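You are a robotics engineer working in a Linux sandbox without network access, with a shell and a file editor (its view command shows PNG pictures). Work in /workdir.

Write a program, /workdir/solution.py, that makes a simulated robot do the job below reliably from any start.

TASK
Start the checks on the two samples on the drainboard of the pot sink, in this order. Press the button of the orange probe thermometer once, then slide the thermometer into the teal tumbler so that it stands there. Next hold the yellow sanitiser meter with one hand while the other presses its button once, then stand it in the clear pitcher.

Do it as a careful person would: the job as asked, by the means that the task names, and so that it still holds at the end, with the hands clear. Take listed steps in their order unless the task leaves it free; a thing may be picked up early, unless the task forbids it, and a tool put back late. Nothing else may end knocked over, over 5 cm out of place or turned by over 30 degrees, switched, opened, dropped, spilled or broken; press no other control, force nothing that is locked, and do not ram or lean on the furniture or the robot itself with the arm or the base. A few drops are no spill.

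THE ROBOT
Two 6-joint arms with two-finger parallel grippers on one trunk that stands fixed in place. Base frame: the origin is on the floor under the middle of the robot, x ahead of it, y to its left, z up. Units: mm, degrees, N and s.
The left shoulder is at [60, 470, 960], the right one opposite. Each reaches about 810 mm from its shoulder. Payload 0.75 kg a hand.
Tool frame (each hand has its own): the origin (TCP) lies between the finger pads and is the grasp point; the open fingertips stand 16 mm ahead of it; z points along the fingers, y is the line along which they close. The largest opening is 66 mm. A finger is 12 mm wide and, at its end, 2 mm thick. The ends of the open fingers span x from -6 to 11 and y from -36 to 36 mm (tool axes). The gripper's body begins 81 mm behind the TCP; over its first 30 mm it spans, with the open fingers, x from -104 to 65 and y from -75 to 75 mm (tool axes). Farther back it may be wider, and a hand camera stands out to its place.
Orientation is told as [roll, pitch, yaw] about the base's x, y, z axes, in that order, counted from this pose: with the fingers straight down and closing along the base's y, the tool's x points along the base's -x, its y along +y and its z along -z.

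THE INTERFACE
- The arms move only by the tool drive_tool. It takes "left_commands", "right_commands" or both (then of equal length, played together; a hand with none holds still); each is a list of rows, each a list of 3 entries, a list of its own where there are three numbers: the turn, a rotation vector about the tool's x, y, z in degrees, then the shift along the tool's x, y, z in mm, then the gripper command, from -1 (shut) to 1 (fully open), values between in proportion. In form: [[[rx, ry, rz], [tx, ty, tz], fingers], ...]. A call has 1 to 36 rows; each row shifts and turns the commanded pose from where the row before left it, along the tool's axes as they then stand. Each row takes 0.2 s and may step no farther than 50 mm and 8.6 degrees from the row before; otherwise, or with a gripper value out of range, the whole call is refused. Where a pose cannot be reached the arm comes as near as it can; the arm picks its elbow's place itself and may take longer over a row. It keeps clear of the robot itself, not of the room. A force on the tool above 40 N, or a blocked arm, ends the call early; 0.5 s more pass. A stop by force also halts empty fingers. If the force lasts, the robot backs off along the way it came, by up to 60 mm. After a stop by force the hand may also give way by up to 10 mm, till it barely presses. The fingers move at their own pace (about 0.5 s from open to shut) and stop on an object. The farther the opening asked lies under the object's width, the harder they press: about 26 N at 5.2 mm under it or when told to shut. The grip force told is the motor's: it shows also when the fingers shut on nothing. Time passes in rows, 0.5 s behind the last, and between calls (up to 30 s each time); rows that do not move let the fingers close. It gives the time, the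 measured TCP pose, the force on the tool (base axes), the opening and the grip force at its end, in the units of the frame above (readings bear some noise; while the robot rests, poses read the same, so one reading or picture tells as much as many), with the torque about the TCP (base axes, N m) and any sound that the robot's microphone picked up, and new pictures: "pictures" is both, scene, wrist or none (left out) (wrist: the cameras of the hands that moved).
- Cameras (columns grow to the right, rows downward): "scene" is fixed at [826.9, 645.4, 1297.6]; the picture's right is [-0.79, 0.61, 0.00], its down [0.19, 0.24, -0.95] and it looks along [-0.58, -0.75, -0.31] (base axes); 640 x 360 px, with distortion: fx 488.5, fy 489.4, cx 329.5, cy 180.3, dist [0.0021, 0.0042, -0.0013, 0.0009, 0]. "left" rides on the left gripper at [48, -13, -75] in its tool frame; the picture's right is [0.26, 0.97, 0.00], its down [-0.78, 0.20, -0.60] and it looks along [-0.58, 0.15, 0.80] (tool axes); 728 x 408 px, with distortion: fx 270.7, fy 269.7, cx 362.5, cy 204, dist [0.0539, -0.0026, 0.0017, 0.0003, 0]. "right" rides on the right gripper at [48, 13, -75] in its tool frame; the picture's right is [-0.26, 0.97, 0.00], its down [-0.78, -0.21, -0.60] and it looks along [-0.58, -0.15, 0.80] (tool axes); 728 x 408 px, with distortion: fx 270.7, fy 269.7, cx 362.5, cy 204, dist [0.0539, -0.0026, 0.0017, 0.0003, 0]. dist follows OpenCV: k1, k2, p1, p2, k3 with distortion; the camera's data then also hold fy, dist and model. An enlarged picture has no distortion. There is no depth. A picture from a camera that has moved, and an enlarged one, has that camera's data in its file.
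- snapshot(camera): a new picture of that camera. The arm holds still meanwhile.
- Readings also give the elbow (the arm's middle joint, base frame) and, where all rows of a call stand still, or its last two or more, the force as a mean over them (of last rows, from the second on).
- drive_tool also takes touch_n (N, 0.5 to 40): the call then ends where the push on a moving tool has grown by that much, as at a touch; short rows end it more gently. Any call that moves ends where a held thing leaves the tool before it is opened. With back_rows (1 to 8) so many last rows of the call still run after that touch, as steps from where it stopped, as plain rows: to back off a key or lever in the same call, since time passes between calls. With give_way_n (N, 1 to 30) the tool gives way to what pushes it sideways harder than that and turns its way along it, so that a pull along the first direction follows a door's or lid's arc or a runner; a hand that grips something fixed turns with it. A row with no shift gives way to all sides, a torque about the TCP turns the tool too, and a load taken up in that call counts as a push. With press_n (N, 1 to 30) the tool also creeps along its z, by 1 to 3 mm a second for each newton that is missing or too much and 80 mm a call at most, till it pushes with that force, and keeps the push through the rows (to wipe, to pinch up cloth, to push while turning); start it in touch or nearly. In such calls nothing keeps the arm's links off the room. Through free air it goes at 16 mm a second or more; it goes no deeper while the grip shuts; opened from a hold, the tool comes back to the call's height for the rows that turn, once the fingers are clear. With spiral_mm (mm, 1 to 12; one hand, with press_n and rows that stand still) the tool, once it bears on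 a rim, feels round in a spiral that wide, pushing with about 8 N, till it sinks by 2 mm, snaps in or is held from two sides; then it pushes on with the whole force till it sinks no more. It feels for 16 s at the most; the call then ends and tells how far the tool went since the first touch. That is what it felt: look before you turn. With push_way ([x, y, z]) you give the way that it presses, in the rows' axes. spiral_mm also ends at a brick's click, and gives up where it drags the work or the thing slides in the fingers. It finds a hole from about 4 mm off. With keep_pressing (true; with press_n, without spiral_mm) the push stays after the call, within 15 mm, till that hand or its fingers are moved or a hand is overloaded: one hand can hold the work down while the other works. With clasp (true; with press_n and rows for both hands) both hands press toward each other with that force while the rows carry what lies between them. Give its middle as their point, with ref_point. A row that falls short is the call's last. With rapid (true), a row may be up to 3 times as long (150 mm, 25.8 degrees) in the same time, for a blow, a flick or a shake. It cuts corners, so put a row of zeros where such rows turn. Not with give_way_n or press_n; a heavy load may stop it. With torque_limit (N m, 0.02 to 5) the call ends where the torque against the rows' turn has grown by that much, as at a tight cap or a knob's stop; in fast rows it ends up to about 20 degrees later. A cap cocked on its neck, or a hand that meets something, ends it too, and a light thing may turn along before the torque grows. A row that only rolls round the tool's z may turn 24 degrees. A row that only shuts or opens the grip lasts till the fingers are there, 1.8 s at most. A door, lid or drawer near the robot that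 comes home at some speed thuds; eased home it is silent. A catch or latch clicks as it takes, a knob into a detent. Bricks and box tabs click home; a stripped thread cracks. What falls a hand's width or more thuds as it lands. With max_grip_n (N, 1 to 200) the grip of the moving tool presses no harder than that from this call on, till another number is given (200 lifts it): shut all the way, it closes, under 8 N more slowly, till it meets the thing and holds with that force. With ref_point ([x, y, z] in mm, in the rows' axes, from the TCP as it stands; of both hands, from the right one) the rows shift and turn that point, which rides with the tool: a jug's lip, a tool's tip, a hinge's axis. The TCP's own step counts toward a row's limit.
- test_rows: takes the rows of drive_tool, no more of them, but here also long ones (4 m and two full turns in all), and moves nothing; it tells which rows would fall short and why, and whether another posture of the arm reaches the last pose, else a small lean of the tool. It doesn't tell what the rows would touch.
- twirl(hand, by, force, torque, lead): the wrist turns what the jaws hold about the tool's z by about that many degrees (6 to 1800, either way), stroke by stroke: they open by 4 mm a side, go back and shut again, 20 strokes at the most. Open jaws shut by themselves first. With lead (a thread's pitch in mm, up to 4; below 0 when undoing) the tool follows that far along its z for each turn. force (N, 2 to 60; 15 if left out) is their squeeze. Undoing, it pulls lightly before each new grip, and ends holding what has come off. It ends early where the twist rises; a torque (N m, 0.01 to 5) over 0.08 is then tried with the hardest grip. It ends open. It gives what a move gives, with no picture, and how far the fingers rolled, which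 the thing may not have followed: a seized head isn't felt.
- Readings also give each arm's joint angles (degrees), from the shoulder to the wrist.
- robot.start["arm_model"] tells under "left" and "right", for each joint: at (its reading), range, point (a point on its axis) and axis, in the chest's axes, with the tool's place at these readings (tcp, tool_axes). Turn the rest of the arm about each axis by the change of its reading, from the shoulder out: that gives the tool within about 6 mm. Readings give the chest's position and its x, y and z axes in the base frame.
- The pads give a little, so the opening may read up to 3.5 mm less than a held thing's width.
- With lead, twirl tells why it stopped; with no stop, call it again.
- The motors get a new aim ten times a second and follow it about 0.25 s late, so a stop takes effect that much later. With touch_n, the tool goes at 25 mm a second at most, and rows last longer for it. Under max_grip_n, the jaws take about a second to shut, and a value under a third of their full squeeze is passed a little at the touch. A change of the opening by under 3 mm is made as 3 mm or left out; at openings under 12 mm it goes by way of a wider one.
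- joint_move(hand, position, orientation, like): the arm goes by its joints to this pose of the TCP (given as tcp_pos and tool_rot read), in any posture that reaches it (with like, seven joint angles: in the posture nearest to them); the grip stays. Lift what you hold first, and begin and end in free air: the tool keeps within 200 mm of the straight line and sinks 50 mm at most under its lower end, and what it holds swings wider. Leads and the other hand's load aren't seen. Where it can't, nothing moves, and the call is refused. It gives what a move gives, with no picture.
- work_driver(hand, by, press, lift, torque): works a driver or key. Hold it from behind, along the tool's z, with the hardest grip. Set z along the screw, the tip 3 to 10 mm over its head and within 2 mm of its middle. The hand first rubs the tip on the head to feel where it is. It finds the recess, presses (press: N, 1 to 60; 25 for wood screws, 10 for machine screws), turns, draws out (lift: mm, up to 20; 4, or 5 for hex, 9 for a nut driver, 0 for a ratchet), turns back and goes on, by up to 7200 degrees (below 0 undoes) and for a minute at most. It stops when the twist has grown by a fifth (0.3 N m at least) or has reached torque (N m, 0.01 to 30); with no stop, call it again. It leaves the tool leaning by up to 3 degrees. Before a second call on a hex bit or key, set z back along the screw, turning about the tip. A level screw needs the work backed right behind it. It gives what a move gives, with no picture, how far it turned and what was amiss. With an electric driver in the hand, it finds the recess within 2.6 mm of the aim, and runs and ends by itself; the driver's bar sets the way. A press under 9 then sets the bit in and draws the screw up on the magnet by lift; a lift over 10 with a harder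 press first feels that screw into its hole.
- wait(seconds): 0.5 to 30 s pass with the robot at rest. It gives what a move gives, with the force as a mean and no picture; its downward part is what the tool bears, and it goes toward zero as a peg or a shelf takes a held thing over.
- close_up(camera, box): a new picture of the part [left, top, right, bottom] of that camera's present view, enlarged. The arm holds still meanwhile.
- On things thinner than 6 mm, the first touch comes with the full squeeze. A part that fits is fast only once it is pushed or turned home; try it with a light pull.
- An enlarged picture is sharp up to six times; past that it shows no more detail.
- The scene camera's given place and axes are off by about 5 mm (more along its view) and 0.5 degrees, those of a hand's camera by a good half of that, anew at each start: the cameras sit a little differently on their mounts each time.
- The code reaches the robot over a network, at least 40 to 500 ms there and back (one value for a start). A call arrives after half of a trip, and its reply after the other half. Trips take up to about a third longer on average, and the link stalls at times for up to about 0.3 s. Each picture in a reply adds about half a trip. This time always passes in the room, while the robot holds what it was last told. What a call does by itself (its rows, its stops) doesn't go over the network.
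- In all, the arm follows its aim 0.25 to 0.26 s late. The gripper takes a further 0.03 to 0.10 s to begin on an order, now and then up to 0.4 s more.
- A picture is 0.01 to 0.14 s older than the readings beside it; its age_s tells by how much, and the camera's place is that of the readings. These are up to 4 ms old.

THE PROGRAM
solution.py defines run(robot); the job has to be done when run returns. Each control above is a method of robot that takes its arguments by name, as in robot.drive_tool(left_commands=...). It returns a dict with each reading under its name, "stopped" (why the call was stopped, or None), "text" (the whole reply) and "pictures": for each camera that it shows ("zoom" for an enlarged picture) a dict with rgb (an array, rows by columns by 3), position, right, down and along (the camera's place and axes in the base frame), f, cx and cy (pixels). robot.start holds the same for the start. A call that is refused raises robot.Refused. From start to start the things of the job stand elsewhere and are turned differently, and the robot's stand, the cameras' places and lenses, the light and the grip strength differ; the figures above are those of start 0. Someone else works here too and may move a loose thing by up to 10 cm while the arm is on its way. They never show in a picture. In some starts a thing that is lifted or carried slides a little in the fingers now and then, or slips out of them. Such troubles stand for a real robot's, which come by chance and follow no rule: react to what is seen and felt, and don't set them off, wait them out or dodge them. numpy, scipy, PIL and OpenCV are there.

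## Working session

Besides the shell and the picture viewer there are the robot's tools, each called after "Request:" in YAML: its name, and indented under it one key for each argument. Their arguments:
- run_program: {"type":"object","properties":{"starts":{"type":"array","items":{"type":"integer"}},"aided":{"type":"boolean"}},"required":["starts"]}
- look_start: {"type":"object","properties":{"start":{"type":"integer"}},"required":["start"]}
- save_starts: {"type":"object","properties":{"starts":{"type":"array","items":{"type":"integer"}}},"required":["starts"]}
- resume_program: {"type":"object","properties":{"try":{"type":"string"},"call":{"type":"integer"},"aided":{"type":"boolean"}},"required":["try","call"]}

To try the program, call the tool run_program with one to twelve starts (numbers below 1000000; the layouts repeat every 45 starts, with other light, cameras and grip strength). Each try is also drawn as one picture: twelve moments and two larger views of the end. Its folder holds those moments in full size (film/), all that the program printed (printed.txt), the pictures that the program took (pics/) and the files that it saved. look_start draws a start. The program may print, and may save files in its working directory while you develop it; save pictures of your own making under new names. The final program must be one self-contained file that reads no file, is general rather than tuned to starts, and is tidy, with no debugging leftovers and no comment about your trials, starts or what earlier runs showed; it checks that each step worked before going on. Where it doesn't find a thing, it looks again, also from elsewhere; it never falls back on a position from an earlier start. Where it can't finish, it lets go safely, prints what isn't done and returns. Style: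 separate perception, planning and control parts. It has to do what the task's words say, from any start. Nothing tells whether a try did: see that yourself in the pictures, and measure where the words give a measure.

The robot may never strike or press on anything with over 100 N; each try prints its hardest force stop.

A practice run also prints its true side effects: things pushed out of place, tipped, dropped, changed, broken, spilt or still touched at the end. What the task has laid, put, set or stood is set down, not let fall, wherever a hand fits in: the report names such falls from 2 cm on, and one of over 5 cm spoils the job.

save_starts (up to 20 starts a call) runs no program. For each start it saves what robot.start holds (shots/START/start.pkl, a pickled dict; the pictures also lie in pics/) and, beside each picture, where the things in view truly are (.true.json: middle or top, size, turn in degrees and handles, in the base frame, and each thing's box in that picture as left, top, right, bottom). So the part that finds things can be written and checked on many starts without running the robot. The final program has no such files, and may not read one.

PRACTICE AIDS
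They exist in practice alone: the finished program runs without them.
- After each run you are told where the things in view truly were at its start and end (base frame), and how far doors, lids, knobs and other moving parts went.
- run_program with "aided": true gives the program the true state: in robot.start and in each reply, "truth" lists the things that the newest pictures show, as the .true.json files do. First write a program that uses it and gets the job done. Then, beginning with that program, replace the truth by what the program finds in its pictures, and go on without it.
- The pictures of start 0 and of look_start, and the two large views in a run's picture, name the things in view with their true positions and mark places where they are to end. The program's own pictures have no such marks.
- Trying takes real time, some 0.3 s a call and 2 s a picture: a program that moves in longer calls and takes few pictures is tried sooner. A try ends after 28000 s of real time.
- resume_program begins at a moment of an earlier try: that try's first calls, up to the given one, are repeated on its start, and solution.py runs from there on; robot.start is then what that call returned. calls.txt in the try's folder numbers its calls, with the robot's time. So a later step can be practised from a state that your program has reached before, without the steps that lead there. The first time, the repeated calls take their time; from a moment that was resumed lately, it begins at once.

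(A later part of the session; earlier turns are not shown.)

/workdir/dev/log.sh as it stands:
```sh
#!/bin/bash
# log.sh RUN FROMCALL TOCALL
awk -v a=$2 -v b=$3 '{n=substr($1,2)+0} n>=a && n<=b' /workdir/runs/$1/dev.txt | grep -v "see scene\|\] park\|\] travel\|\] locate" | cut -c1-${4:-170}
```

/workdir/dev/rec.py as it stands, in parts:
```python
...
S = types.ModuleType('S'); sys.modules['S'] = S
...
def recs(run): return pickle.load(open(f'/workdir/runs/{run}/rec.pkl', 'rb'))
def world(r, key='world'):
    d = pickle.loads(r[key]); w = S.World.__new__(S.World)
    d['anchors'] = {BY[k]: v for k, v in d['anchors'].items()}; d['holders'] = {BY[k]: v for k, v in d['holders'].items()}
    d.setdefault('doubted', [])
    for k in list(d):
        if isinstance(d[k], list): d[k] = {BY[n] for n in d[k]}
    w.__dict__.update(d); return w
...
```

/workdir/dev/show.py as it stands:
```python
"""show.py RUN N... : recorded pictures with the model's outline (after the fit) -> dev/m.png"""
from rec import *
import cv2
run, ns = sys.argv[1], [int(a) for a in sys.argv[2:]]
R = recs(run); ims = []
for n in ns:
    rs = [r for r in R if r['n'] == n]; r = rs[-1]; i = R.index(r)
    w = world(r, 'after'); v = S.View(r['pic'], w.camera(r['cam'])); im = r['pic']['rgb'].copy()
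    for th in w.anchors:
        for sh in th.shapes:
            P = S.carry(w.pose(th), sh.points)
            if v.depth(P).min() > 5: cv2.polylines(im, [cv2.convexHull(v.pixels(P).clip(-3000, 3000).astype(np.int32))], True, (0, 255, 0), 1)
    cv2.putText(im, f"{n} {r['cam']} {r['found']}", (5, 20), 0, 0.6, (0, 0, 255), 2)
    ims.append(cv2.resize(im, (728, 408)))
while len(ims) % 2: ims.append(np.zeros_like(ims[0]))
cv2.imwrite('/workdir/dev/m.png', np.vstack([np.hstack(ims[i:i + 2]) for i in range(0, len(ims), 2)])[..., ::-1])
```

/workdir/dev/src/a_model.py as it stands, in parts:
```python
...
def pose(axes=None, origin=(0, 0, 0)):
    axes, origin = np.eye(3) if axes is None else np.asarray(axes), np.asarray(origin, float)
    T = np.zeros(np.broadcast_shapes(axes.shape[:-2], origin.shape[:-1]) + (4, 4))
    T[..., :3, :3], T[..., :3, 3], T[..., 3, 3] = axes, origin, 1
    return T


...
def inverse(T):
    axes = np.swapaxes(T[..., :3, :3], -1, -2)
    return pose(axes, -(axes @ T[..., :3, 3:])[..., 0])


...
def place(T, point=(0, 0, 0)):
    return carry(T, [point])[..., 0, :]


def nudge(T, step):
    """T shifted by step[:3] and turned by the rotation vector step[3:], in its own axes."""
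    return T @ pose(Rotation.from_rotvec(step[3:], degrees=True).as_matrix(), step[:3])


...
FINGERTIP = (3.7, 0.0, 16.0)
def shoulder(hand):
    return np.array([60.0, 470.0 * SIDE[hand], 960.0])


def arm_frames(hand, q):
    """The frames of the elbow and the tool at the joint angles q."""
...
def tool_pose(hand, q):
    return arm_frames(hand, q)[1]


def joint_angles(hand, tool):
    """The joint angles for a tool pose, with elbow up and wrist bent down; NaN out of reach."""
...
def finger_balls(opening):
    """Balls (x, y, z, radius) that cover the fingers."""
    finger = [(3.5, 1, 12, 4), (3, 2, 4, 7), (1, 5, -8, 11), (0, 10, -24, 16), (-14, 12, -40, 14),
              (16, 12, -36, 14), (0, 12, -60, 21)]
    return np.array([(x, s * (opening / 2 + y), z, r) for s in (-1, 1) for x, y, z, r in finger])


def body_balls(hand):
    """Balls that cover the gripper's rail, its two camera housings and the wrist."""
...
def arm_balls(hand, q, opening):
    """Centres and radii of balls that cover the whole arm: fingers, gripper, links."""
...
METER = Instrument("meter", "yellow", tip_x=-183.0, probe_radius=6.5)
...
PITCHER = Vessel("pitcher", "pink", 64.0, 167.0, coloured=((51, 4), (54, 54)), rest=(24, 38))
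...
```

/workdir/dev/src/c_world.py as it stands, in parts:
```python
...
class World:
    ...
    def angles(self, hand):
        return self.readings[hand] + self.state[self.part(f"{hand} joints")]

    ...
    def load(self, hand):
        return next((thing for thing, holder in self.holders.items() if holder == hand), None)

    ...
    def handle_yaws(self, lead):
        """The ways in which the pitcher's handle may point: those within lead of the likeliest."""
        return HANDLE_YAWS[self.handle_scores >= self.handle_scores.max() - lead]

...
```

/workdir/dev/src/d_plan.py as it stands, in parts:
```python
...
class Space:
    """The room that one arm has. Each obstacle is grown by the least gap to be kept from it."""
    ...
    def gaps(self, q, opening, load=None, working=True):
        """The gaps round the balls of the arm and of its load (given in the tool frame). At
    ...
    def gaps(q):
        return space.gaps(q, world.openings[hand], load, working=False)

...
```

```bash
cd /workdir/dev; cat > t41.py <<'EOF'
from rec import *
np.set_printoptions(precision=2, suppress=True, linewidth=200)
D = pickle.load(open(f'/workdir/runs/{sys.argv[1]}/drv.pkl', 'rb'))
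for e in D:
    if int(sys.argv[2]) <= e['n'] <= int(sys.argv[3]):
        print(e['n'], 'daim', e['aims'][-1] - e['aim0'], 'dq', e['q1'] - e['q0'], 'lag', e['aims'][-1] - e['q1'])
EOF
python3 t41.py 016_start5 18 28; python3 t41.py 016_start5 52 64
```

```text
18 daim [ 1.05 -2.54  2.36 -0.32 -0.6   1.  ] dq [ 1.   0.1  1.3 -0.4 -0.7  0.4] lag [ 0.13 -2.71  0.46 -0.27 -0.62  0.35]
19 daim [-0.6  -1.46  0.01  0.08  0.1   0.04] dq [-0.4 -1.4  0.2  0.  -0.2  0.1] lag [-0.07 -2.77  0.27 -0.19 -0.32  0.29]
20 daim [ 0.03  5.78  4.45 -1.81 -6.88  2.36] dq [ 0.   3.3  4.  -2.  -6.2  2.5] lag [-0.04 -0.29  0.72 -0.   -1.    0.15]
21 daim [ 0.02 -1.6   0.28  0.6  -0.54 -0.62] dq [ 0.   0.1  0.8  0.3 -1.   0.1] lag [-0.01 -1.99  0.21  0.3  -0.53 -0.57]
22 daim [ 0.02 -0.74 -1.17 -0.    1.09 -0.27] dq [ 0.1 -0.1 -0.6  0.7  0.8 -1.2] lag [-0.09 -2.63 -0.36 -0.4  -0.24  0.37]
23 daim [-0.08 -0.64  0.09 -0.7  -0.61  0.93] dq [-0.1 -0.7 -0.1 -0.4  0.   0.6] lag [-0.07 -2.57 -0.18 -0.71 -0.85  0.69]
25 daim [-0.83  9.2  -6.16  0.1  -0.68 -1.32] dq [-0.7  6.6 -5.7 -0.6 -0.9 -0.4] lag [-0.2   0.02 -0.64 -0.01 -0.62 -0.23]
26 daim [ 0.09 -1.6  -0.18  1.02  0.91  0.04] dq [ 0.   0.1 -0.6  1.1  0.7 -0.3] lag [-0.12 -1.67 -0.22 -0.09 -0.41  0.12]
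27 daim [ 0.09 -0.42  1.09 -0.6  -0.61  0.52] dq [ 0.   0.   0.2 -0.1 -0.2  0. ] lag [-0.03 -2.09  0.67 -0.58 -0.82  0.64]
28 daim [ 0.09 -0.42  0.22 -0.28 -0.32  0.34] dq [ 0.   0.   0.4 -0.3 -0.4  0.2] lag [ 0.06 -2.51  0.49 -0.57 -0.73  0.78]
52 daim [-0.07 -1.62  0.   -0.59 -0.15  0.57] dq [ 0.   0.   0.2 -0.8 -0.4  0.8] lag [-0.12 -1.78  0.21  0.01 -0.67 -0.01]
53 daim [-0.07 -0.53 -0.85  0.6   0.99 -0.6 ] dq [ 0.   0.  -0.1  0.   0.1  0.2] lag [-0.19 -2.31 -0.54  0.61  0.22 -0.82]
54 daim [-0.07 -0.53 -0.09  0.31  0.14 -0.52] dq [-0.2 -0.1 -0.3  1.1  0.7 -1.3] lag [-0.06 -2.73 -0.33 -0.17 -0.34 -0.04]
56 daim [ 0.11  9.5  -7.31 -0.49  0.88  0.69] dq [-0.1  6.7 -6.5 -0.7  0.3  0.6] lag [ 0.14  0.07 -1.14  0.03  0.24  0.05]
57 daim [ 0.37 -1.64 -0.6   0.59  0.03 -0.6 ] dq [ 0.4  0.  -1.3  0.2  0.7 -0.1] lag [ 0.12 -1.57 -0.44  0.43 -0.44 -0.44]
58 daim [-0.6  -0.32  1.61  0.13 -0.76 -0.14] dq [-0.6  0.   1.3  0.6 -1.  -0.7] lag [ 0.12 -1.89 -0.13 -0.05 -0.19  0.12]
59 daim [ 0.6  -0.33 -0.88 -0.73  0.58  0.74] dq [ 0.3  0.  -0.5 -0.2  0.8  0.4] lag [ 0.42 -2.22 -0.51 -0.58 -0.41  0.46]
60 daim [ 0.12 -0.06  1.77 -0.11 -1.74 -0.05] dq [ 0.4  0.   1.2 -0.7 -1.6  0.4] lag [ 0.14 -2.28  0.06  0.01 -0.55  0.01]
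61 daim [-0.72  0.01 -0.64  0.92 -0.39 -0.82] dq [-0.6 -0.1  0.1  1.3 -0.6 -1.3] lag [ 0.02 -2.17 -0.69 -0.37 -0.34  0.49]
62 daim [ 0.6   2.19  0.01 -0.62 -0.29  0.73] dq [ 0.5  0.3 -0.5 -1.1 -0.1  1.3] lag [ 0.12 -0.27 -0.18  0.11 -0.53 -0.08]
63 daim [-0.6  -0.02  1.38  0.72 -0.36 -0.85] dq [-0.3  0.1  0.6  1.1 -0.4 -0.8] lag [-0.17 -0.4   0.61 -0.27 -0.49 -0.13]
64 daim [ 0.6  -0.04  0.39 -0.55 -0.3   0.54] dq [ 0.2  0.   0.2 -1.1 -0.2  0.7] lag [ 0.23 -0.44  0.8   0.27 -0.59 -0.29]
```

```bash
cd /workdir/dev; cat > t42.py <<'EOF'
from rec import *
np.set_printoptions(precision=2, suppress=True, linewidth=200)
rows = []
for f in sorted(glob.glob('/workdir/runs/*/drv.pkl')):
    D = pickle.load(open(f, 'rb')); run = f.split('/')[-2]
    for e in D:
        if not e['ok']: continue
        A = np.r_[[e['aim0']], e['aims']]; q = e['q1']
        el, tool = S.arm_frames(e['hand'], q); sh = S.shoulder(e['hand']); d = S.place(tool, (0, 0, -130)) - sh; u = (S.place(tool, (0,0,-200)) - sh)[:2]; u /= np.linalg.norm(u)
        r_hand = d[:2] @ u; r_el = (S.place(el) - sh)[:2] @ u
        # last monotone stretch of each joint
        st = np.zeros(6)
        for j in range(6):
            dd = np.diff(A[:, j]); s = np.sign(dd[-1]); k = len(dd) - 1
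            while k >= 0 and np.sign(dd[k]) == s: st[j] += dd[k]; k -= 1
        rows.append((run, e['hand'], r_hand, r_el, st, e['aims'][-1] - q, e['load'], q, tool))
print(len(rows))
run = np.array([r[0] + r[1][0] for r in rows]); rh = np.array([r[2] for r in rows]); re = np.array([r[3] for r in rows]); st = np.array([r[4] for r in rows]); lag = np.array([r[5] for r in rows]); Q = np.array([r[7] for r in rows])
pickle.dump((run, rh, re, st, lag, Q, np.array([r[8] for r in rows])), open('/tmp/lag.pkl', 'wb'))
for j in range(6):
    for s in (1, -1):
        m = st[:, j] * s > (4 if j == 1 else 2.5)
        A = np.c_[np.ones(m.sum()), rh[m] / 500, re[m] / 500]; c = np.linalg.lstsq(A, lag[m, j], rcond=None)[0]
        print('j', j + 1, s, m.sum(), 'mean %.2f sd %.2f' % (lag[m, j].mean(), lag[m, j].std()), c, 'res %.2f' % (lag[m, j] - A @ c).std())
for r in np.unique(run)[-14:]:
    o = []
    for s in (1, -1):
        m = (st[:, 1] * s > 4) & (run == r)
        if m.sum() > 3:
            A = np.c_[np.ones(m.sum()), (rh[m] + re[m]) / 700]; c = np.linalg.lstsq(A, lag[m, 1], rcond=None)[0]; o += [s, m.sum(), c, '%.2f' % (lag[m, 1] - A @ c).std()]
    print(r, *o)
EOF
python3 t42.py
```

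```text
1750
j 1 1 189 mean 0.15 sd 0.61 [-0.59  1.3  -1.74] res 0.60
j 1 -1 243 mean 0.16 sd 0.84 [-0.05  0.48 -2.25] res 0.74
j 2 1 224 mean 0.18 sd 0.36 [-0.24  1.17 -2.12] res 0.33
j 2 -1 337 mean -1.39 sd 0.68 [ 0.03 -2.22 -0.03] res 0.42
j 3 1 440 mean 0.38 sd 0.33 [ 0.69 -0.53  0.6 ] res 0.33
j 3 -1 308 mean -0.52 sd 0.37 [-0.19 -0.5   0.45] res 0.37
j 4 1 227 mean 0.07 sd 0.75 [-0.23  0.43  0.58] res 0.72
j 4 -1 205 mean -0.25 sd 0.83 [-1.26  1.51 -1.12] res 0.82
j 5 1 306 mean 0.03 sd 0.36 [ 0.48 -0.82  1.11] res 0.36
j 5 -1 396 mean -0.44 sd 0.34 [-0.17 -0.5   0.69] res 0.34
j 6 1 223 mean 0.32 sd 0.70 [ 2.18 -2.88  2.53] res 0.68
j 6 -1 272 mean -0.04 sd 0.70 [ 0.7  -1.15  0.72] res 0.69
015_start32l
015_start32r
015_start33l
015_start33r
015_start34l
015_start34r
016_start17l 1 11 [0.02 0.04] 0.36 -1 13 [-1.6  -0.86] 1.33
016_start17r 1 5 [ 4.37 -4.53] 0.25 -1 8 [-0.85 -1.26] 0.43
016_start1l 1 6 [ 0.79 -0.81] 0.10 -1 8 [-0.65 -1.76] 0.11
016_start1r 1 6 [ 0.6 -0.1] 0.10 -1 7 [-0.5  -1.85] 0.04
016_start5l 1 17 [ 1.33 -1.14] 0.15 -1 15 [-0.64 -1.55] 0.10
016_start5r 1 6 [ 0.81 -0.32] 0.06 -1 7 [-0.69 -1.17] 0.16
016_start9l -1 4 [-0.46 -1.84] 0.07
016_start9r 1 13 [ 1.04 -0.89] 0.22 -1 16 [-0.6  -1.66] 0.20
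```

```bash
cd /workdir/dev; cat > t43.py <<'EOF'
from rec import *
from scipy.optimize import least_squares
np.set_printoptions(precision=2, suppress=True, linewidth=200)
def torques(hand, q):
    el, tool = S.arm_frames(hand, q); sh = S.shoulder(hand); w = S.place(tool, (0, 0, -200)); u = (w - sh)[..., :2]; u = u / np.linalg.norm(u, axis=-1, keepdims=True)
    r = lambda p: ((p - sh)[..., :2] * u).sum(-1)
    return r(S.place(el)) / 500, r(w) / 500, r(S.place(tool, (0, 0, -110))) / 500
def seqs():
    for f in sorted(glob.glob('/workdir/runs/*/drv.pkl')):
        D = pickle.load(open(f, 'rb'))
        for h in S.SIDE:
            seq = []
            for e in D:
                if e['hand'] != h: continue
                if not e['ok']: break
                seq.append(e)
            if len(seq) > 45: yield f.split('/')[-2] + h[0], h, seq
for name, h, seq in list(seqs())[-9:]:
    A = np.array([e['aims'][-1] for e in seq]); Q = np.array([e['q1'] for e in seq]); dq = Q - np.array([e['q0'] for e in seq])
    last = np.array([np.sign(e['aims'][-1] - (e['aims'][-2] if len(e['aims']) > 1 else e['aim0'])) for e in seq]); short = np.array([len(e['aims']) < 14 for e in seq])
    moved = (abs(dq) > 0.45) & (np.sign(dq) == last) & (short[:, None] | (abs(dq) > 8)); s = np.sign(dq)
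    re, rw, rh = torques(h, Q); T = S.tool_pose(h, A); c = T[0]
    G = np.c_[0 * re, (re + rh) * 500 / 700, rh - re, 0 * re, rh - rw, 0 * re]
    def res(p, full=False):
        At = S.joint_angles(h, S.nudge(c, p[:6]) @ S.inverse(c) @ T); H = np.tile(p[6:12], (len(A), 1)); H[:, 1] += p[12] * G[:, 1]; H[:, 2] += p[17] * G[:, 2]
        r = np.nan_to_num(At - Q - s * H + G * [0, p[13], p[14], 0, p[15], 0] + np.array([0, p[16], 0, 0, 0, 0])) * moved
        return r if full else np.r_[(r * [2, 2, 1.5, .5, 1, .5]).ravel(), p * 0.02]
    p = least_squares(res, np.zeros(18), loss='soft_l1', f_scale=0.3).x; r = res(p, True)
    print(name, len(seq), 'E', p[:6].round(1), 'h', p[6:12], 'hg', p[[12, 17]], 'sag', p[13:17], 'sd', np.sqrt((r ** 2).sum(0) / moved.sum(0)))
EOF
python3 t43.py
```

```text
012_start13l 106 E [ 0.1  0.5 -4.3  0.4 -0.4 -0.2] h [0.24 0.58 0.81 0.31 0.2  0.15] hg [ 0.59 -0.55] sag [1.25 0.48 0.82 0.28] sd [0.29 0.35 0.37 0.48 0.31 0.33]
012_start14l 46 E [ 0.8  0.7 -6.1  0.6 -0.5 -0.1] h [0.14 0.87 0.44 0.27 0.17 0.14] hg [0.4  0.04] sag [ 1.78  0.68 -0.5  -0.16] sd [0.1  0.16 0.19 0.35 0.17 0.24]
012_start14r 47 E [ 1.4 -1.6 -4.2 -0.4 -0.6 -0. ] h [0.15 0.6  1.31 0.19 0.2  0.18] hg [ 0.66 -1.32] sag [1.29 0.39 2.81 0.52] sd [0.09 0.22 0.34 0.17 0.2  0.25]
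012_start15l 91 E [-0.1 -1.  -4.5 -0.5 -0.2  0. ] h [0.13 0.7  0.86 0.21 0.19 0.19] hg [ 0.42 -0.8 ] sag [ 1.33  0.37 -0.37  0.04] sd [0.16 0.25 0.27 0.29 0.26 0.26]
012_start16l 64 E [-0.2 -0.  -2.9  0.2 -0.3 -0.1] h [ 0.15  0.52 -0.57  0.28  0.2   0.17] hg [0.87 1.46] sag [1.02 0.71 1.83 0.34] sd [0.09 0.18 0.2  0.28 0.22 0.2 ]
012_start8l 49 E [ 0.1  0.8 -2.   0.1 -0.1 -0.1] h [0.13 0.51 0.75 0.2  0.13 0.24] hg [ 0.77 -0.51] sag [1.03 0.27 0.1  0.35] sd [0.06 0.24 0.23 0.77 0.31 0.27]
016_start1l 62 E [ 0.5 -0.2 -2.6 -0.2 -0.2 -0.1] h [0.16 0.61 1.13 0.17 0.19 0.16] hg [ 0.63 -1.06] sag [ 1.41  0.64 -1.1   0.21] sd [0.09 0.15 0.22 0.24 0.23 0.2 ]
016_start17l 98 E [ 3.3 -1.2 -5.2  1.  -0.1  0.8] h [0.81 0.16 1.12 0.41 0.35 0.17] hg [ 1.  -1.1] sag [0.71 0.37 2.14 1.13] sd [2.48 0.86 0.47 2.56 0.63 1.98]
016_start5l 98 E [ 0.7  0.7 -1.5  0.  -0.2  0. ] h [0.12 1.03 0.88 0.07 0.19 0.18] hg [ 0.15 -0.64] sag [ 1.5   0.26  3.1  -0.2 ] sd [0.1  0.17 0.32 0.3  0.27 0.3 ]
```

```bash
cd /workdir/dev; grep "TROUBLE\|choose\|drag\|lay_down\|press\|stand\|pick_up\|cpu\|False" ../runs/016_start17/dev.txt | grep -v "see scene"| cut -c1-110 | uniq | head -70
```

```text
[11 13]   see left pitcher False  err [ 10.1 -12.8] yaw 67.0
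[12 13]   see right tumbler False  err [ 6.8 -9.4]
[12 13]   see right thermometer False  err [ 7.6 -8.1 -0. ] [ 8.7 -8.6 -0.1]
[14 13] press thermometer
[14 13]   choose left 0.4 tip[32.2  1.8 23.9] b11 s-5 w-26 A
[31 43] stand thermometer tumbler
[31 43]   choose left 0.4 tip[-135.    0.   -4.] b20 s0 w0 A
[31 43]   choose left 4.1 tip[-42.    0.   -4.4] b-20 s0 w-0 A
[31 43] drag thermometer
[31 43]   choose left 0.4 tip[-135.    0.   -4.] b20 s0 w0 A
[34 51]   see left thermometer False  err [ 4.4 -6.  -0.1] [ 5.1 -6.5 -0. ]
[34 51] TROUBLE the left hand does not see the thermometer
[37 58] stand thermometer tumbler
[37 58]   choose left 0.4 tip[-110.    -1.    -3.9] b-0 s15 w0 A
[37 58]   choose left 4.1 tip[-42.    0.   -4.4] b-20 s0 w-0 A
[37 58] drag thermometer
[37 58]   choose left 0.4 tip[-110.    -1.    -3.9] b-0 s15 w0 A
[40 66]   see left thermometer False  err [ 4.4 -6.  -0.1] [ 5.1 -6.5 -0. ]
[40 66] TROUBLE the left hand does not see the thermometer
[43 73] stand thermometer tumbler
[43 73]   choose left 0.5 tip[-110.    0.   -4.] b-0 s0 w0 B
[43 73]   choose left 4.2 tip[-42.    0.   -4.4] b-20 s0 w-0 A
[43 73] drag thermometer
[43 73]   choose left 0.5 tip[-110.    0.   -4.] b-0 s0 w0 B
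[47 86]   see left thermometer False  err [ 4.4 -6.  -0.1] [ 5.1 -6.5 -0. ]
[47 86] TROUBLE the left hand does not see the thermometer
[51 97] stand thermometer tumbler
[51 97]   choose left 0.8 tip[-110.     1.    -3.9] b21 s15 w0 B
[51 97]   choose left 4.2 tip[-42.    0.   -4.4] b-20 s0 w-0 A
[51 97] pick_up thermometer
[51 97]   choose left 4.2 tip[-42.    0.   -4.4] b-20 s0 w-0 A
[62 113] lay_down thermometer
[70 123]   choose left 0.3 tip[-110.    0.   -4.] b20 s0 w0 A
[70 123]   choose left 0.2 tip[-8.   0.  -5.5] b10 s0 w0 A
[70 123] pick_up thermometer
[70 123]   choose left 0.2 tip[-8.   0.  -5.5] b10 s0 w0 A
[102 171] press meter
[102 171]   choose left 0.7 tip[-135.    0.   -4.] b20 s0 w0 B
[102 171]   choose left 2.8 tip[10.   0.  -4.4] b-20 s0 w-0 A
[102 171] pick_up meter
[102 171]   choose left 2.8 tip[10.   0.  -4.4] b-20 s0 w-0 A
[120 205]   choose right 2.3 tip[32.8 24.5  0.7] b45 s31 w16 A90
[136 229] TROUBLE the right arm stopped: stopped in row 6 (right hand): the force on the tool passed its limit
[138 232] TROUBLE the right arm stopped: stopped in row 8 (right hand): the force on the tool passed its limit
[140 235] TROUBLE the right arm stopped: stopped in row 6 (right hand): the force on the tool passed its limit
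[142 238] TROUBLE the right arm stopped: stopped in row 5 (right hand): the force on the tool passed its limit
[146 248] stand meter pitcher
[146 248] lay_down meter
[155 260]   choose left 0.1 tip[-110.    0.   -4.] b-0 s0 w0 A
[155 260]   choose right 1.2 tip[10.   0.  -4.4] b20 s0 w0 A
[155 260] pick_up meter
[155 260]   choose right 1.2 tip[10.   0.  -4.4] b20 s0 w0 A
[169 286] TROUBLE the right hand does not get to its place
[173 297] stand meter pitcher
[173 297]   choose left 0.3 tip[-110.    0.   -4.] b-0 s0 w0 B
[173 297]   choose left 3.5 tip[-8.   0.  -5.5] b-10 s0 w0 B
[173 297] pick_up meter
[173 297]   choose left 3.5 tip[-8.   0.  -5.5] b-10 s0 w0 B
[187 320] lay_down meter
[196 329]   choose left 0.2 tip[-110.    0.   -4.] b-0 s0 w0 B
[196 329]   choose right 4.0 tip[10.   0.  -4.4] b20 s0 w0 B
[196 329] pick_up meter
[196 329]   choose right 4.0 tip[10.   0.  -4.4] b20 s0 w0 B
[220 380]   see right pitcher False  err [ 2.8 -2.4] yaw 67.0
[224 382]   see right pitcher False  err [ 3.1 -2. ] yaw 67.0
[228 386]   see right pitcher False  err [ 2.7 -2.1] yaw 67.0
[236 400] cpu 31
```

```bash
cd /workdir/dev; ./log.sh 016_start17 118 146 160; python3 show.py 016_start17 47 123 127 165 2>&1 | tail -1; ./log.sh 016_start17 157 169 150
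```

```text
[118 202]   see left meter True  (q0.94 d[ 0  1  0  0 -1  1] ok) err [ 4.  -5.  -0.2] [ 2.6 -5.6 -1.5] held tip[ 8.8  0.1 -7.1] b-19 s-0 w-0 A
[119 205]   drive l 12 [363.8  59.3 953.2] q [ 48  28  72  15  75 108] F 23 w 37.3   
[120 205]   see left meter True  (q0.94 d[0 0 0 0 0 0] ok) err [ 3.5 -5.4  0.9] [ 2.4 -5.5  0.7] held tip[ 8.8 -0.2 -7.1] b-19 s-0 w-0 A
[120 205]   choose right 2.3 tip[32.8 24.5  0.7] b45 s31 w16 A90
[121 207]   drive r 2 [ 284.  -354.  1213.5] q [ 14 -28  90  17  97 -36] F 4 w 0.0   
[122 215]   drive r 36 [ 298.6   12.7 1063.5] q [ 79  18  81 -54  63   2] F 17 w 0.0   
[123 216]   drive r 1 [ 293.7   18.2 1062.4] q [ 80  18  81 -55  62   2] F 17 w 0.0   
[124 216]   see right meter True  (q0.77 d[-6 -9  4  0  1  1] ok) err [ 4.3 -4.6 -0.3] [ 3.1 -3.7 -0.4] held tip[ 8.8 -0.2 -7.1] b-19 s-0 w-0 A
[124 216]   settled 4.4 [ 2.1  3.7 -0.1 -0.6  0.7 -0.5]
[125 218]   drive r 6 [ 304.1   23.1 1021.5] q [ 79  21  85 -59  57  10] F 6 w 0.0   
[125 218]   settled 1.9 [-0.6 -1.8 -0.1  0.3  0.   0.1]
[126 218]   see right meter True  (q0.78 d[-1 -1 -1  0  0  0] ok) err [ 4.4 -4.8  0.1] [ 3.6 -4.   0.3] held tip[ 8.8 -0.1 -7.1] b-19 s-0 w-0 A
[127 220]   drive r 4 [330.6  31.8 999.4] q [ 76  25  83 -60  54  10] F 18 w 0.0   
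[127 220]   settled 1.4 [-1.1 -0.1 -0.8 -0.  -0.3  0.3]
[128 221]   drive r 1 [331.6  31.1 990.7] q [ 76  26  84 -61  53  11] F 7 w 0.0   
[129 222]   drive r 1 [331.8  31.  989.7] q [ 76  26  84 -61  53  11] F 6 w 0.0   
[130 222]   drive r 1 [328.8  32.5 987.7] q [ 76  26  84 -61  53  12] F 6 w 0.0   
[131 223]   drive r 1 [330.1  32.8 986.3] q [ 76  26  85 -62  52  12] F 8 w 0.0   
[132 224]   drive r 1 [331.3  31.  985.5] q [ 76  26  85 -62  53  13] F 7 w 0.0   
[133 225]   drive r 1 [331.3  31.  982.9] q [ 76  26  85 -62  53  13] F 8 w 0.0   
[134 226]   drive r 1 [331.6  31.2 981.6] q [ 76  26  85 -63  52  13] F 9 w 0.0 click  
[135 227]   drive r 2 [328.5  28.7 986.6] q [ 76  26  83 -59  55   9] F 15 w 0.0   
[136 229]   drive r 12 [315.9  20.9 988.3] q [ 78  25  86 -60  57  10] F 4 w 0.0  stopped in row 6 (right hand): the force on the tool passed its limit at 40 N 
[136 229] TROUBLE the right arm stopped: stopped in row 6 (right hand): the force on the tool passed its limit at 40 N (the readings are from after the stop); t
[136 229] next_step
[137 230]   drive l 2 [350.5  47.3 954.7] q [ 49  28  71  17  76 107] F 1 w 37.3   
[138 232]   drive r 36 [ 314.    33.8 1001.6] q [ 75  22  84 -49  50   7] F 8 w 0.0  stopped in row 8 (right hand): the force on the tool passed its limit at 40
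[138 232] TROUBLE the right arm stopped: stopped in row 8 (right hand): the force on the tool passed its limit at 40 N (the readings are from after the stop); t
[138 232] next_step
[139 233]   drive l 2 [347.3  51.2 956.3] q [ 49  28  71  16  77 105] F 10 w 38.0   
[140 235]   drive r 36 [ 292.3   12.2 1001.2] q [ 77  19  88 -47  54   5] F 19 w 0.0  stopped in row 6 (right hand): the force on the tool passed its limit at 4
[140 235] TROUBLE the right arm stopped: stopped in row 6 (right hand): the force on the tool passed its limit at 40 N (the readings are from after the stop); t
[140 235] next_step
[141 236]   drive l 2 [328.7  36.4 960.4] q [ 51  28  71  19  77 105] F 12 w 37.3   
[142 238]   drive r 32 [ 271.3   -1.7 1011.5] q [ 77  13  92 -40  52  -6] F 16 w 0.0  stopped in row 5 (right hand): the force on the tool passed its limit at 4
[142 238] TROUBLE the right arm stopped: stopped in row 5 (right hand): the force on the tool passed its limit at 40 N (the readings are from after the stop); t
[142 238] next_step
[143 239]   drive l 2 [313.4  25.9 963.6] q [ 53  28  70  20  77 105] F 10 w 37.3   
[144 247]   drive r 34 [ 290.3 -345.8 1210.4] q [ 17 -26  89  16  96 -33] F 7 w 0.0   
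[145 248]   drive r 2 [ 289.9 -346.4 1211.9] q [ 16 -26  89  16  96 -33] F 7 w 65.3   
[146 248] stand meter pitcher
[146 248] lay_down meter
IndexError: list index out of range
[157 269]   drive l 2 [ 305.6  380.6 1203.3] q [  8 -24  88  16 100 -37] F 15 w 66.0   
[158 270]   drive r 2 [ 288.5 -346.9 1214.7] q [ 16 -27  89  16  96 -33] F 5 w 53.5   
[159 277]   drive r 31 [340.   38.  992.9] q [63 33 57 -6 71 18] F 24 w 53.5   
[160 277]   see right meter True  (q0.91 d[-3  1  1 -1  0  0] ok) err [ 4.4 -3.1  0. ] [ 4.  -3.2 -0. ]
[160 277]   settled 6.7 [ 0.7 -0.4  6.7  0.4  0.4 -0.3]
[161 280]   drive r 6 [339.9  42.2 945.1] q [63 35 63 -6 63 19] F 8 w 53.5   
[162 281]   drive r 1 [344.7  38.2 942.3] q [62 35 64 -6 62 19] F 18 w 53.5   
[163 281]   drive r 1 [341.5  37.8 940.2] q [63 35 64 -6 63 19] F 22 w 53.5   
[164 282]   drive r 1 [343.6  42.4 951.5] q [63 34 63 -6 63 19] F 15 w 53.5   
[164 282]   settled 4.1 [-4.  -0.  -0.   0.3 -0.4  0. ]
[165 282]   see right meter True  (q0.90 d[ 0  0  0 -1  0  0] ok) err [ 4.5 -3.   0. ] [ 4.  -3.1 -0. ]
[166 284]   drive r 1 [340.8  41.9 953.5] q [63 34 64 -6 62 19] F 28 w 53.5   
[167 284]   drive r 1 [342.   36.5 951.3] q [63 34 64 -6 63 19] F 23 w 53.5   
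[168 285]   drive r 1 [341.4  37.9 938.1] q [63 35 64 -6 63 19] F 12 w 53.5   
[169 286]   drive r 1 [340.7  39.2 937.1] q [63 35 64 -6 63 19] F 4 w 53.5   
[169 286] TROUBLE the right hand does not get to its place
[169 286] next_step
```

```bash
cd /workdir/dev; python3 show.py 016_start17 47 120 124 126; ls ../runs/016_start17/film ../runs/016_start17/pics | head -40 | tr '\n' ' '; python3 t41.py 016_start17 127 137;  python3 t41.py 016_start17 161 169
```

```text
../runs/016_start17/film: 00_0s.png 01_24s.png 02_43s.png 03_73s.png 04_105s.png 05_145s.png 06_167s.png 07_230s.png 08_268s.png 09_346s.png 10_382s.png 11_400s.png  ../runs/016_start17/pics: 000_left.json 000_left.png 000_right.json 000_right.png 000_scene.json 000_scene.png 003_scene.json 003_scene.png 007_scene.json 007_scene.png 008_zoom.json 008_zoom.png 009_zoom.json 009_zoom.png 010_zoom.json 010_zoom.png 011_zoom.json 011_zoom.png 012_left.json 012_left.png 013_right.json 013_right.png 014_scene.json 014_scene.png 015_scene.json 127 daim [-2.96  4.08 -3.19 -1.05 -3.31  0.19] dq [-2.9  3.9 -2.  -1.  -3.5  0.4] lag [-0.36  0.43 -0.45 -0.34 -0.66  0.4 ]
128 daim [-0.07  0.53  1.58 -0.74 -0.36  0.99] dq [-0.1  0.6  0.8 -0.9 -0.5  1.1] lag [-0.32  0.36  0.33 -0.18 -0.52  0.29]
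129 daim [ 0.03  0.06  0.07 -0.05 -0.02  0.24] dq [-0.1  0.1  0.1 -0.1  0.   0. ] lag [-0.19  0.32  0.3  -0.13 -0.54  0.53]
130 daim [ 0.62  0.09  0.31 -0.33 -0.18  0.58] dq [0.4 0.2 0.  0.  0.  0.4] lag [ 0.03  0.21  0.6  -0.46 -0.72  0.71]
131 daim [-0.6   0.03  0.33 -0.37 -0.33  0.53] dq [-0.2  0.   0.4 -0.6 -0.7  0.8] lag [-0.37  0.24  0.54 -0.22 -0.34  0.44]
132 daim [-0.07  0.28  0.11  0.02  0.66  0.07] dq [-0.1  0.   0.2 -0.2  0.3  0.3] lag [-0.35  0.52  0.45  0.    0.02  0.21]
133 daim [ 0.02  0.31  0.09  0.01 -0.75  0.21] dq [ 0.   0.2  0.1 -0.1 -0.2  0.1] lag [-0.32  0.62  0.44  0.11 -0.53  0.32]
134 daim [ 0.02  0.25  0.17 -0.1  -0.18  0.37] dq [ 0.   0.1  0.2 -0.4 -0.2  0.5] lag [-0.3   0.77  0.42  0.42 -0.51  0.19]
135 daim [ 0.05 -3.44 -3.18  2.79  2.52 -4.79] dq [ 0.2 -0.2 -1.7  3.7  2.3 -4.2] lag [-0.46 -2.48 -1.06 -0.5  -0.29 -0.4 ]
136 daim [ 4.71 -7.52 -2.05  3.88  7.83 -5.78] dq [ 1.6 -1.4  2.1 -0.8  2.2  1.1] lag [ 2.65 -8.59 -5.21  4.18  5.33 -7.29]
137 daim [0. 0. 0. 0. 0. 0.] dq [ 0.   0.  -0.1  0.1  0.   0. ] lag [-1.51 -0.44 -0.12 -1.39 -0.17  0.64]
161 daim [-0.13  1.67  7.43 -0.   -8.61  0.92] dq [ 0.2  1.6  6.5 -0.3 -8.1  1.1] lag [ 0.22 -0.53  1.03  0.12 -0.71  0.25]
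162 daim [-0.84 -1.6   0.58  0.46 -0.2  -0.74] dq [-0.7  0.   0.4  0.3 -0.3 -0.2] lag [ 0.08 -2.13  1.21  0.29 -0.61 -0.28]
163 daim [ 0.6  -0.88  0.18 -0.01  0.81  0.02] dq [ 0.2  0.   0.3  0.2  0.3 -0.1] lag [ 0.48 -3.01  1.09  0.07 -0.1  -0.17]
164 daim [ 0.18 -0.88 -1.24 -0.59 -0.6   0.58] dq [ 0.2 -0.3 -1.3 -0.6  0.1  0.3] lag [ 0.46 -3.6   1.15  0.09 -0.8   0.12]
166 daim [-0.03 -0.49  1.03  0.71 -0.19 -0.62] dq [ 0.1 -0.7  0.9  0.3 -0.5  0. ] lag [ 0.33 -3.39  1.28  0.5  -0.49 -0.5 ]
167 daim [-0.76  2.21  0.13  0.2   0.9  -0.2 ] dq [-0.4 -0.1  0.2  0.3  1.  -0.4] lag [-0.03 -1.07  1.22  0.39 -0.59 -0.31]
168 daim [ 0.6   1.73 -0.07 -0.8  -0.69  0.8 ] dq [ 0.3  1.4  0.  -0.5 -0.4  0.4] lag [ 0.27 -0.74  1.15  0.09 -0.88  0.1 ]
169 daim [-0.03 -1.6  -0.06  0.6  -0.29 -0.6 ] dq [ 0.   0.1  0.   0.3 -0.3 -0.3] lag [ 0.25 -2.44  1.09  0.39 -0.87 -0.2 ]
```

View /workdir/runs/016_start17/film.png

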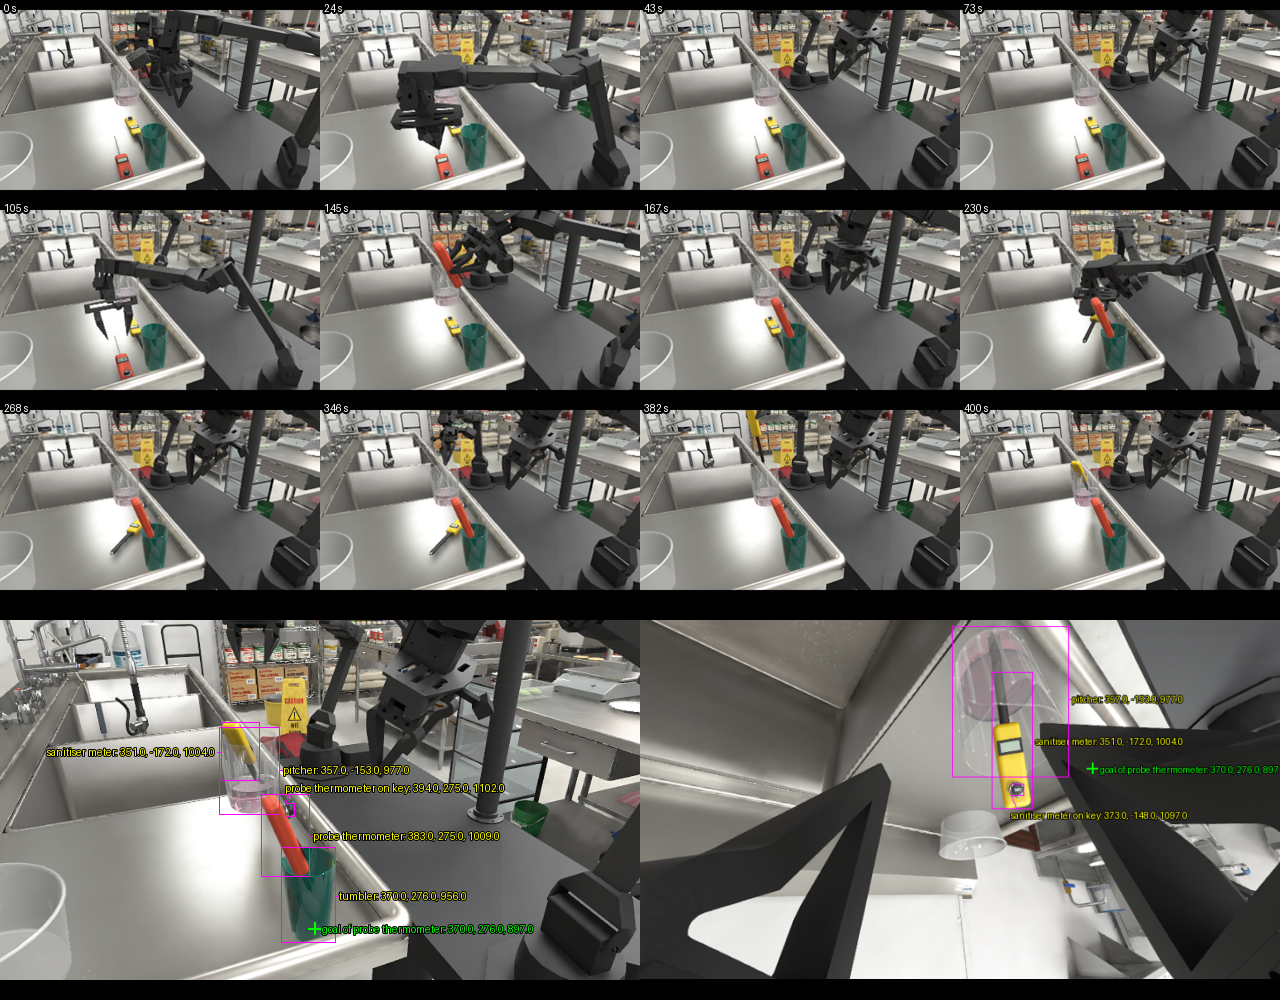

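```bash
cd /workdir/dev; python3 - <<'EOF'
import cv2, numpy as np
a=cv2.imread('m.png'); b=cv2.imread('../runs/016_start17/film/07_230s.png'); print(b.shape)
h,w=b.shape[:2]; b=cv2.resize(b[int(.3*h):int(.75*h), int(.3*w):int(.75*w)],(728,408),interpolation=cv2.INTER_CUBIC)
a[:408,728:]=b; cv2.imwrite('m.png',a)
EOF
```

```text
(400, 640, 3)
```

View /workdir/dev/m.png

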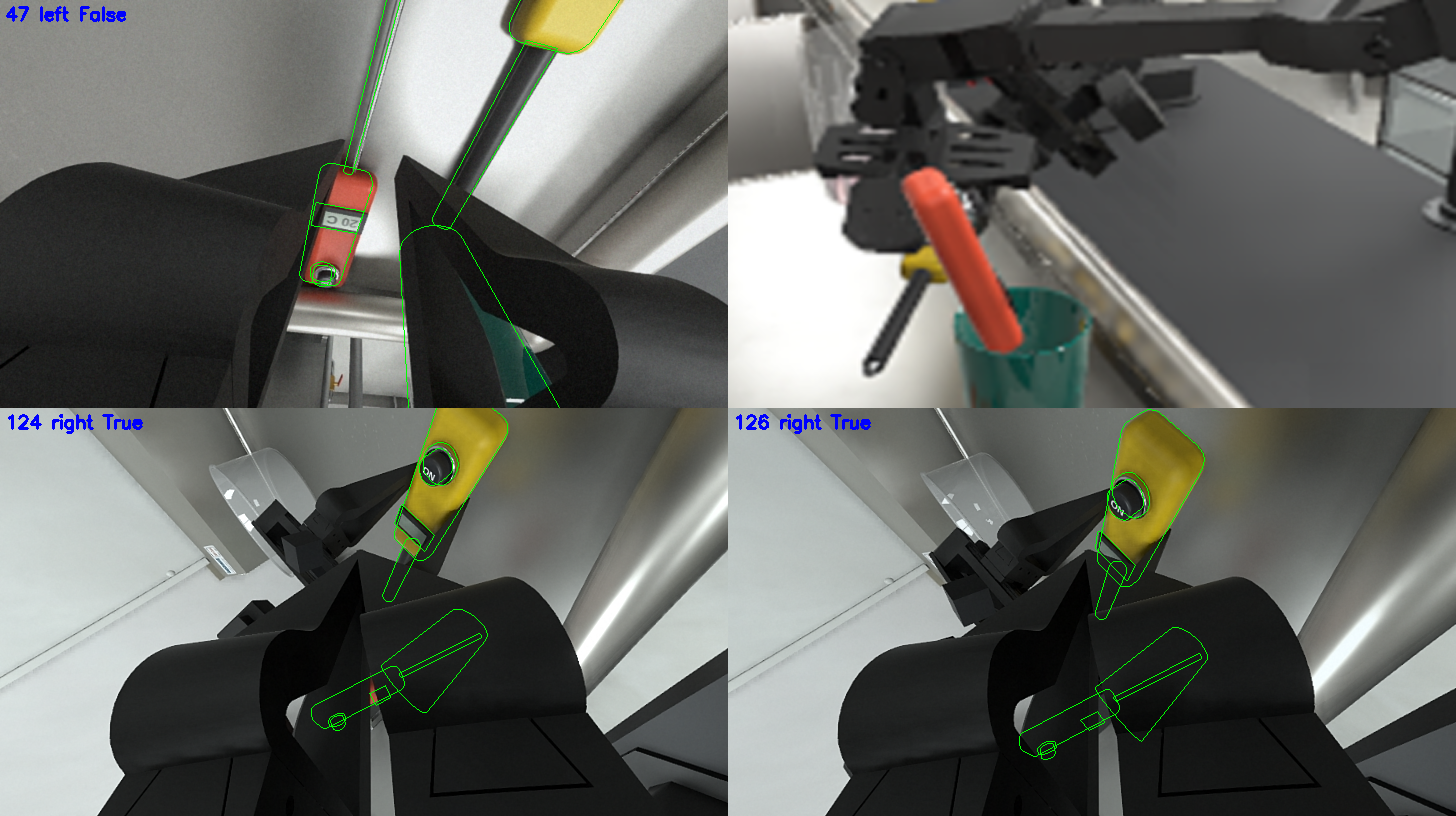

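```bash
cd /workdir/dev; cat > t44.py <<'EOF'
from rec import *
import cv2
globals().update({k: v for k, v in S.__dict__.items() if not k.startswith('__') and k != 'start'})
R = recs('016_start17'); r = [r for r in R if r['n'] == 126][-1]; w = world(r, 'after')
D = pickle.load(open('/workdir/runs/016_start17/drv.pkl', 'rb'))
for e in D:
    if 125 <= e['n'] <= 140 and e['hand'] == 'right':
        w.readings['right'] = e['q1']; a, ra = arm_balls('right', w.angles('right'), 0); b, rb = arm_balls('left', w.angles('left'), 38)
        g = cdist(a, b) - ra[:, None] - rb; i, j = np.unravel_index(g.argmin(), g.shape)
        sp = Space(w, 'right'); gg = sp.gaps(w.angles('right'), 0)
        print(e['n'], 'arm-arm %.0f' % g.min(), i, j, 'space %.0f' % gg.min(), gg.argmin(), a[gg.argmin()], 'tip in meter', place(inverse(w.pose(METER)) @ w.tool('right'), FINGERTIP))
print(w.board[:3, 3], w.pose(PITCHER)[:3, 3], w.handle_yaws(0.05), w.handle_yaws(0.3))
print(np.r_[finger_balls(0), body_balls('right')][[i]] if i < 34 else i)
EOF
python3 t44.py; grep -n "^13[4-8]\|^14[0-2]" ../runs/016_start17/calls.txt | cut -c1-400
```

```text
125 arm-arm 36 7 12 space 37 41 [  63.4 -454.1  985.9] tip in meter [ 52.5 -19.8  58.7]
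127 arm-arm 19 9 12 space 8 7 [347.2  26.  991.6] tip in meter [32.4 -1.8 37.2]
128 arm-arm 19 2 12 space -1 7 [348.3  25.1 982.8] tip in meter [32.7 -0.4 28.4]
129 arm-arm 19 2 12 space -2 7 [349.3  24.3 981.4] tip in meter [33.   0.8 27.1]
130 arm-arm 18 2 12 space -3 7 [345.8  26.3 979.5] tip in meter [32.8 -3.2 25.1]
131 arm-arm 18 2 12 space -4 7 [347.3  26.6 978.3] tip in meter [31.8 -2.  23.9]
132 arm-arm 20 3 12 space -6 7 [348.6  24.4 977.5] tip in meter [33.2  0.2 23.2]
133 arm-arm 19 3 12 space -8 7 [348.5  24.8 975.1] tip in meter [32.8 -0.2 20.8]
134 arm-arm 18 3 12 space -9 7 [348.7  25.  973.8] tip in meter [32.6 -0.1 19.5]
135 arm-arm 21 2 12 space -4 7 [344.9  22.4 977.9] tip in meter [36.8 -2.2 23.5]
136 arm-arm 32 2 12 space 8 7 [332.5  14.2 980.1] tip in meter [50.  -9.1 25.8]
138 arm-arm 21 1 12 space 17 7 [330.   28.9 991.9] tip in meter [ 38.  -18.5  37.2]
140 arm-arm 49 0 12 space 30 7 [306.8   7.  991.3] tip in meter [ 68.4 -28.5  36.6]
[257.3 329.5 893. ] [ 347.  -186.9  893. ] [70.] [ 70. 105. 280. 300.]
[[ 3.5 -1.  12.   4. ]]
134:134 225.9 s drive_tool
135:135 226.9 s drive_tool
136:136 228.7 s drive_tool
137:137 229.8 s drive_tool
138:138 232.1 s drive_tool
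140:140 235.3 s drive_tool
141:141 236.4 s drive_tool
142:142 238.0 s drive_tool
```

```bash
cd /workdir/dev; cat > t45.py <<'EOF'
from rec import *
globals().update({k: v for k, v in S.__dict__.items() if not k.startswith('__') and k != 'start'})
R = recs('016_start17'); r = [r for r in R if r['n'] == 126][-1]; w = world(r, 'after')
D = {e['n']: e for e in pickle.load(open('/workdir/runs/016_start17/drv.pkl', 'rb'))}
rel = []
for a, b in ((134, 119), (135, 119), (136, 137), (138, 139), (140, 141), (142, 143)):
    w.readings['right'] = D[a]['q1']; w.readings['left'] = D[b]['q1']; T = inverse(w.tool('left')) @ w.tool('right'); rel.append(T)
    A, ra = arm_balls('right', w.angles('right'), 0); B, rb = arm_balls('left', w.angles('left'), 38); g = cdist(A, B) - ra[:, None] - rb; g2 = g[14:, 14:]; i, j = np.unravel_index(g2.argmin(), g2.shape)
    print(a, 'tip in meter', place(inverse(w.pose(METER)) @ w.tool('right'), FINGERTIP), 'axes z', (inverse(w.pose(METER)) @ w.tool('right'))[:3, 2].round(2) * 10, 'y', (inverse(w.pose(METER)) @ w.tool('right'))[:3, 1].round(2) * 10, 'gap %.0f' % g.min(), 'body gap %.0f' % g2.min(), i, j)
rel = np.array(rel[2:]); A = (rel[:, :3, :3] - rel[:, :3, :3].mean(0)).reshape(-1, 3); b = -(rel[:, :3, 3] - rel[:, :3, 3].mean(0)).ravel()
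p = np.linalg.lstsq(A, b, rcond=None)[0]; print('pivot in right tool', p, 'res', (A @ p - b), 'in left', place(rel[0], p), np.linalg.svd(A)[1] * 10)
EOF
python3 t45.py
```

```text
134 tip in meter [32.2  1.5 19.9] axes z [-5.8  5.8 -5.7] y [ 2.7 -5.2 -8.1] gap 18 body gap 36 10 9
135 tip in meter [36.4 -0.6 23.9] axes z [-5.5  5.8 -6. ] y [ 3.  -5.3 -7.9] gap 21 body gap 37 10 9
136 tip in meter [33.  -0.7 23.6] axes z [-5.8  5.8 -5.7] y [ 3.  -5.  -8.1] gap 19 body gap 39 10 9
138 tip in meter [23.2 -4.8 34.2] axes z [-6.4  4.1 -6.5] y [ 3.2 -6.3 -7.1] gap 12 body gap 34 0 14
140 tip in meter [33.3 -4.2 27.7] axes z [-6.2  4.1 -6.6] y [ 3.7 -6.  -7.1] gap 20 body gap 36 0 14
142 tip in meter [39.1 -6.7 31.7] axes z [-6.5  3.2 -6.9] y [ 4.9 -5.3 -6.9] gap 26 body gap 40 0 14
pivot in right tool [ 28.5 -36.5   8.9] res [ 4.2  1.4  2.7 -5.6 -0.9 -4.5  0.4 -1.1  3.   1.   0.7 -1.3] in left [ 58.  -29.5 -30.2] [2.5 2.2 1.2]
```

```bash
cd /workdir/dev; ./log.sh 016_start17 147 148 190; ./log.sh 016_start1 90 125 170 | grep "see\|click\|choose"; python3 - <<'EOF'
import cv2, numpy as np
a=cv2.imread('../runs/016_start17/pics/127_right.png'); b=cv2.imread('../runs/016_start17/pics/121_left.png')
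import glob; print(sorted(glob.glob('../runs/016_start17/pics/1[2-5]*.png')))
EOF
```

```text
[147 248]   see left meter True  (q0.88 d[ 1  0  1  0 -1 -1] ok) err [ 4.5 -4.4  0.3] [ 3.1 -4.  -0.2] held tip[ 7.4 -0.1 -8.3] b-18 s-0 w1 A
[148 253]   drive l 9 [356.9  56.2 944.5] q [49 32 66 15 82 94] F 24 w 37.3   
[90 150]   see left meter True  (q0.95 d[0 0 0 0 0 0] ok) err [-6.  -6.2  0.3] [-6.7 -6.1  1.2] held tip[ 9.4 -0.3 -7.9] b-30 s1 w1 A
[90 150]   choose right 1.3 tip[35.3  2.1 24.2] b33 s-42 w39 A
[93 159]   see right meter True  (q0.83 d[-8 -9 -7 -2  1  1] ok) err [-5.7 -4.4 -0.3] [-5.9 -4.   0.5] held tip[ 9.4 -0.2 -7.9] b-30 s0 w0 A
[96 162]   see right meter True  (q0.80 d[-1 -1  2 -1  1  0] ok) err [-5.5 -4.2  0.4] [-5.8 -3.8  1.7] held tip[ 9.5 -0.2 -7.8] b-30 s-0 w0 A
[105 172]   drive r 1 [377.3  30.5 983.2] q [ 67  30  72 -38  54 -30] F 21 w 0.0 click  
[112 185]   see left meter True  (q0.94 d[0 0 0 1 0 0] ok) err [-5.5 -4.6  0.5] [-5.7 -4.2  1.3] held tip[ 9.4 -0.2 -7.9] b-29 s0 w0 A
[114 189]   see left meter True  (q0.94 d[0 0 0 0 0 0] ok) err [-5.4 -4.7  0.7] [-5.7 -4.9  1.3] held tip[ 9.4 -0.2 -7.9] b-29 s1 w0 A
[120 197]   see left meter True  (q0.93 d[0 2 0 0 0 1] ok) err [-6.  -4.4 -0. ] [-5.6 -3.8 -0. ]
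[120 197]   choose left 0.2 tip[-110.    0.   -4.] b-0 s0 w0 B
[120 197]   choose right 3.6 tip[10.   0.  -3.7] b20 s-8 w0 A
[120 197]   choose right 3.6 tip[10.   0.  -3.7] b20 s-8 w0 A
['../runs/016_start17/pics/120_scene.png', '../runs/016_start17/pics/125_left.png', '../runs/016_start17/pics/130_left.png', '../runs/016_start17/pics/138_left.png', '../runs/016_start17/pics/140_left.png', '../runs/016_start17/pics/145_right.png', '../runs/016_start17/pics/148_right.png'][ WARN:0@0.006] global loadsave.cpp:275 findDecoder imread_('../runs/016_start17/pics/127_right.png'): can't open/read file: check file path/integrity
[ WARN:0@0.006] global loadsave.cpp:275 findDecoder imread_('../runs/016_start17/pics/121_left.png'): can't open/read file: check file path/integrity
```

```bash
cd /workdir; cat > solution.py <<'EOF'
import cv2, numpy as np
def run(robot):
    ims = [robot.snapshot(camera=c)["pictures"][c]["rgb"] for c in ("left", "right")]
    ims.append(robot.close_up(camera="left", box=[250, 0, 500, 140])["pictures"]["zoom"]["rgb"])
    ims.append(robot.close_up(camera="right", box=[260, 90, 500, 225])["pictures"]["zoom"]["rgb"])
    ims = [cv2.resize(i, (728, 408)) for i in ims]
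    cv2.imwrite("x.png", np.vstack([np.hstack(ims[:2]), np.hstack(ims[2:])])[..., ::-1])
EOF
```

```text
(no output)
```

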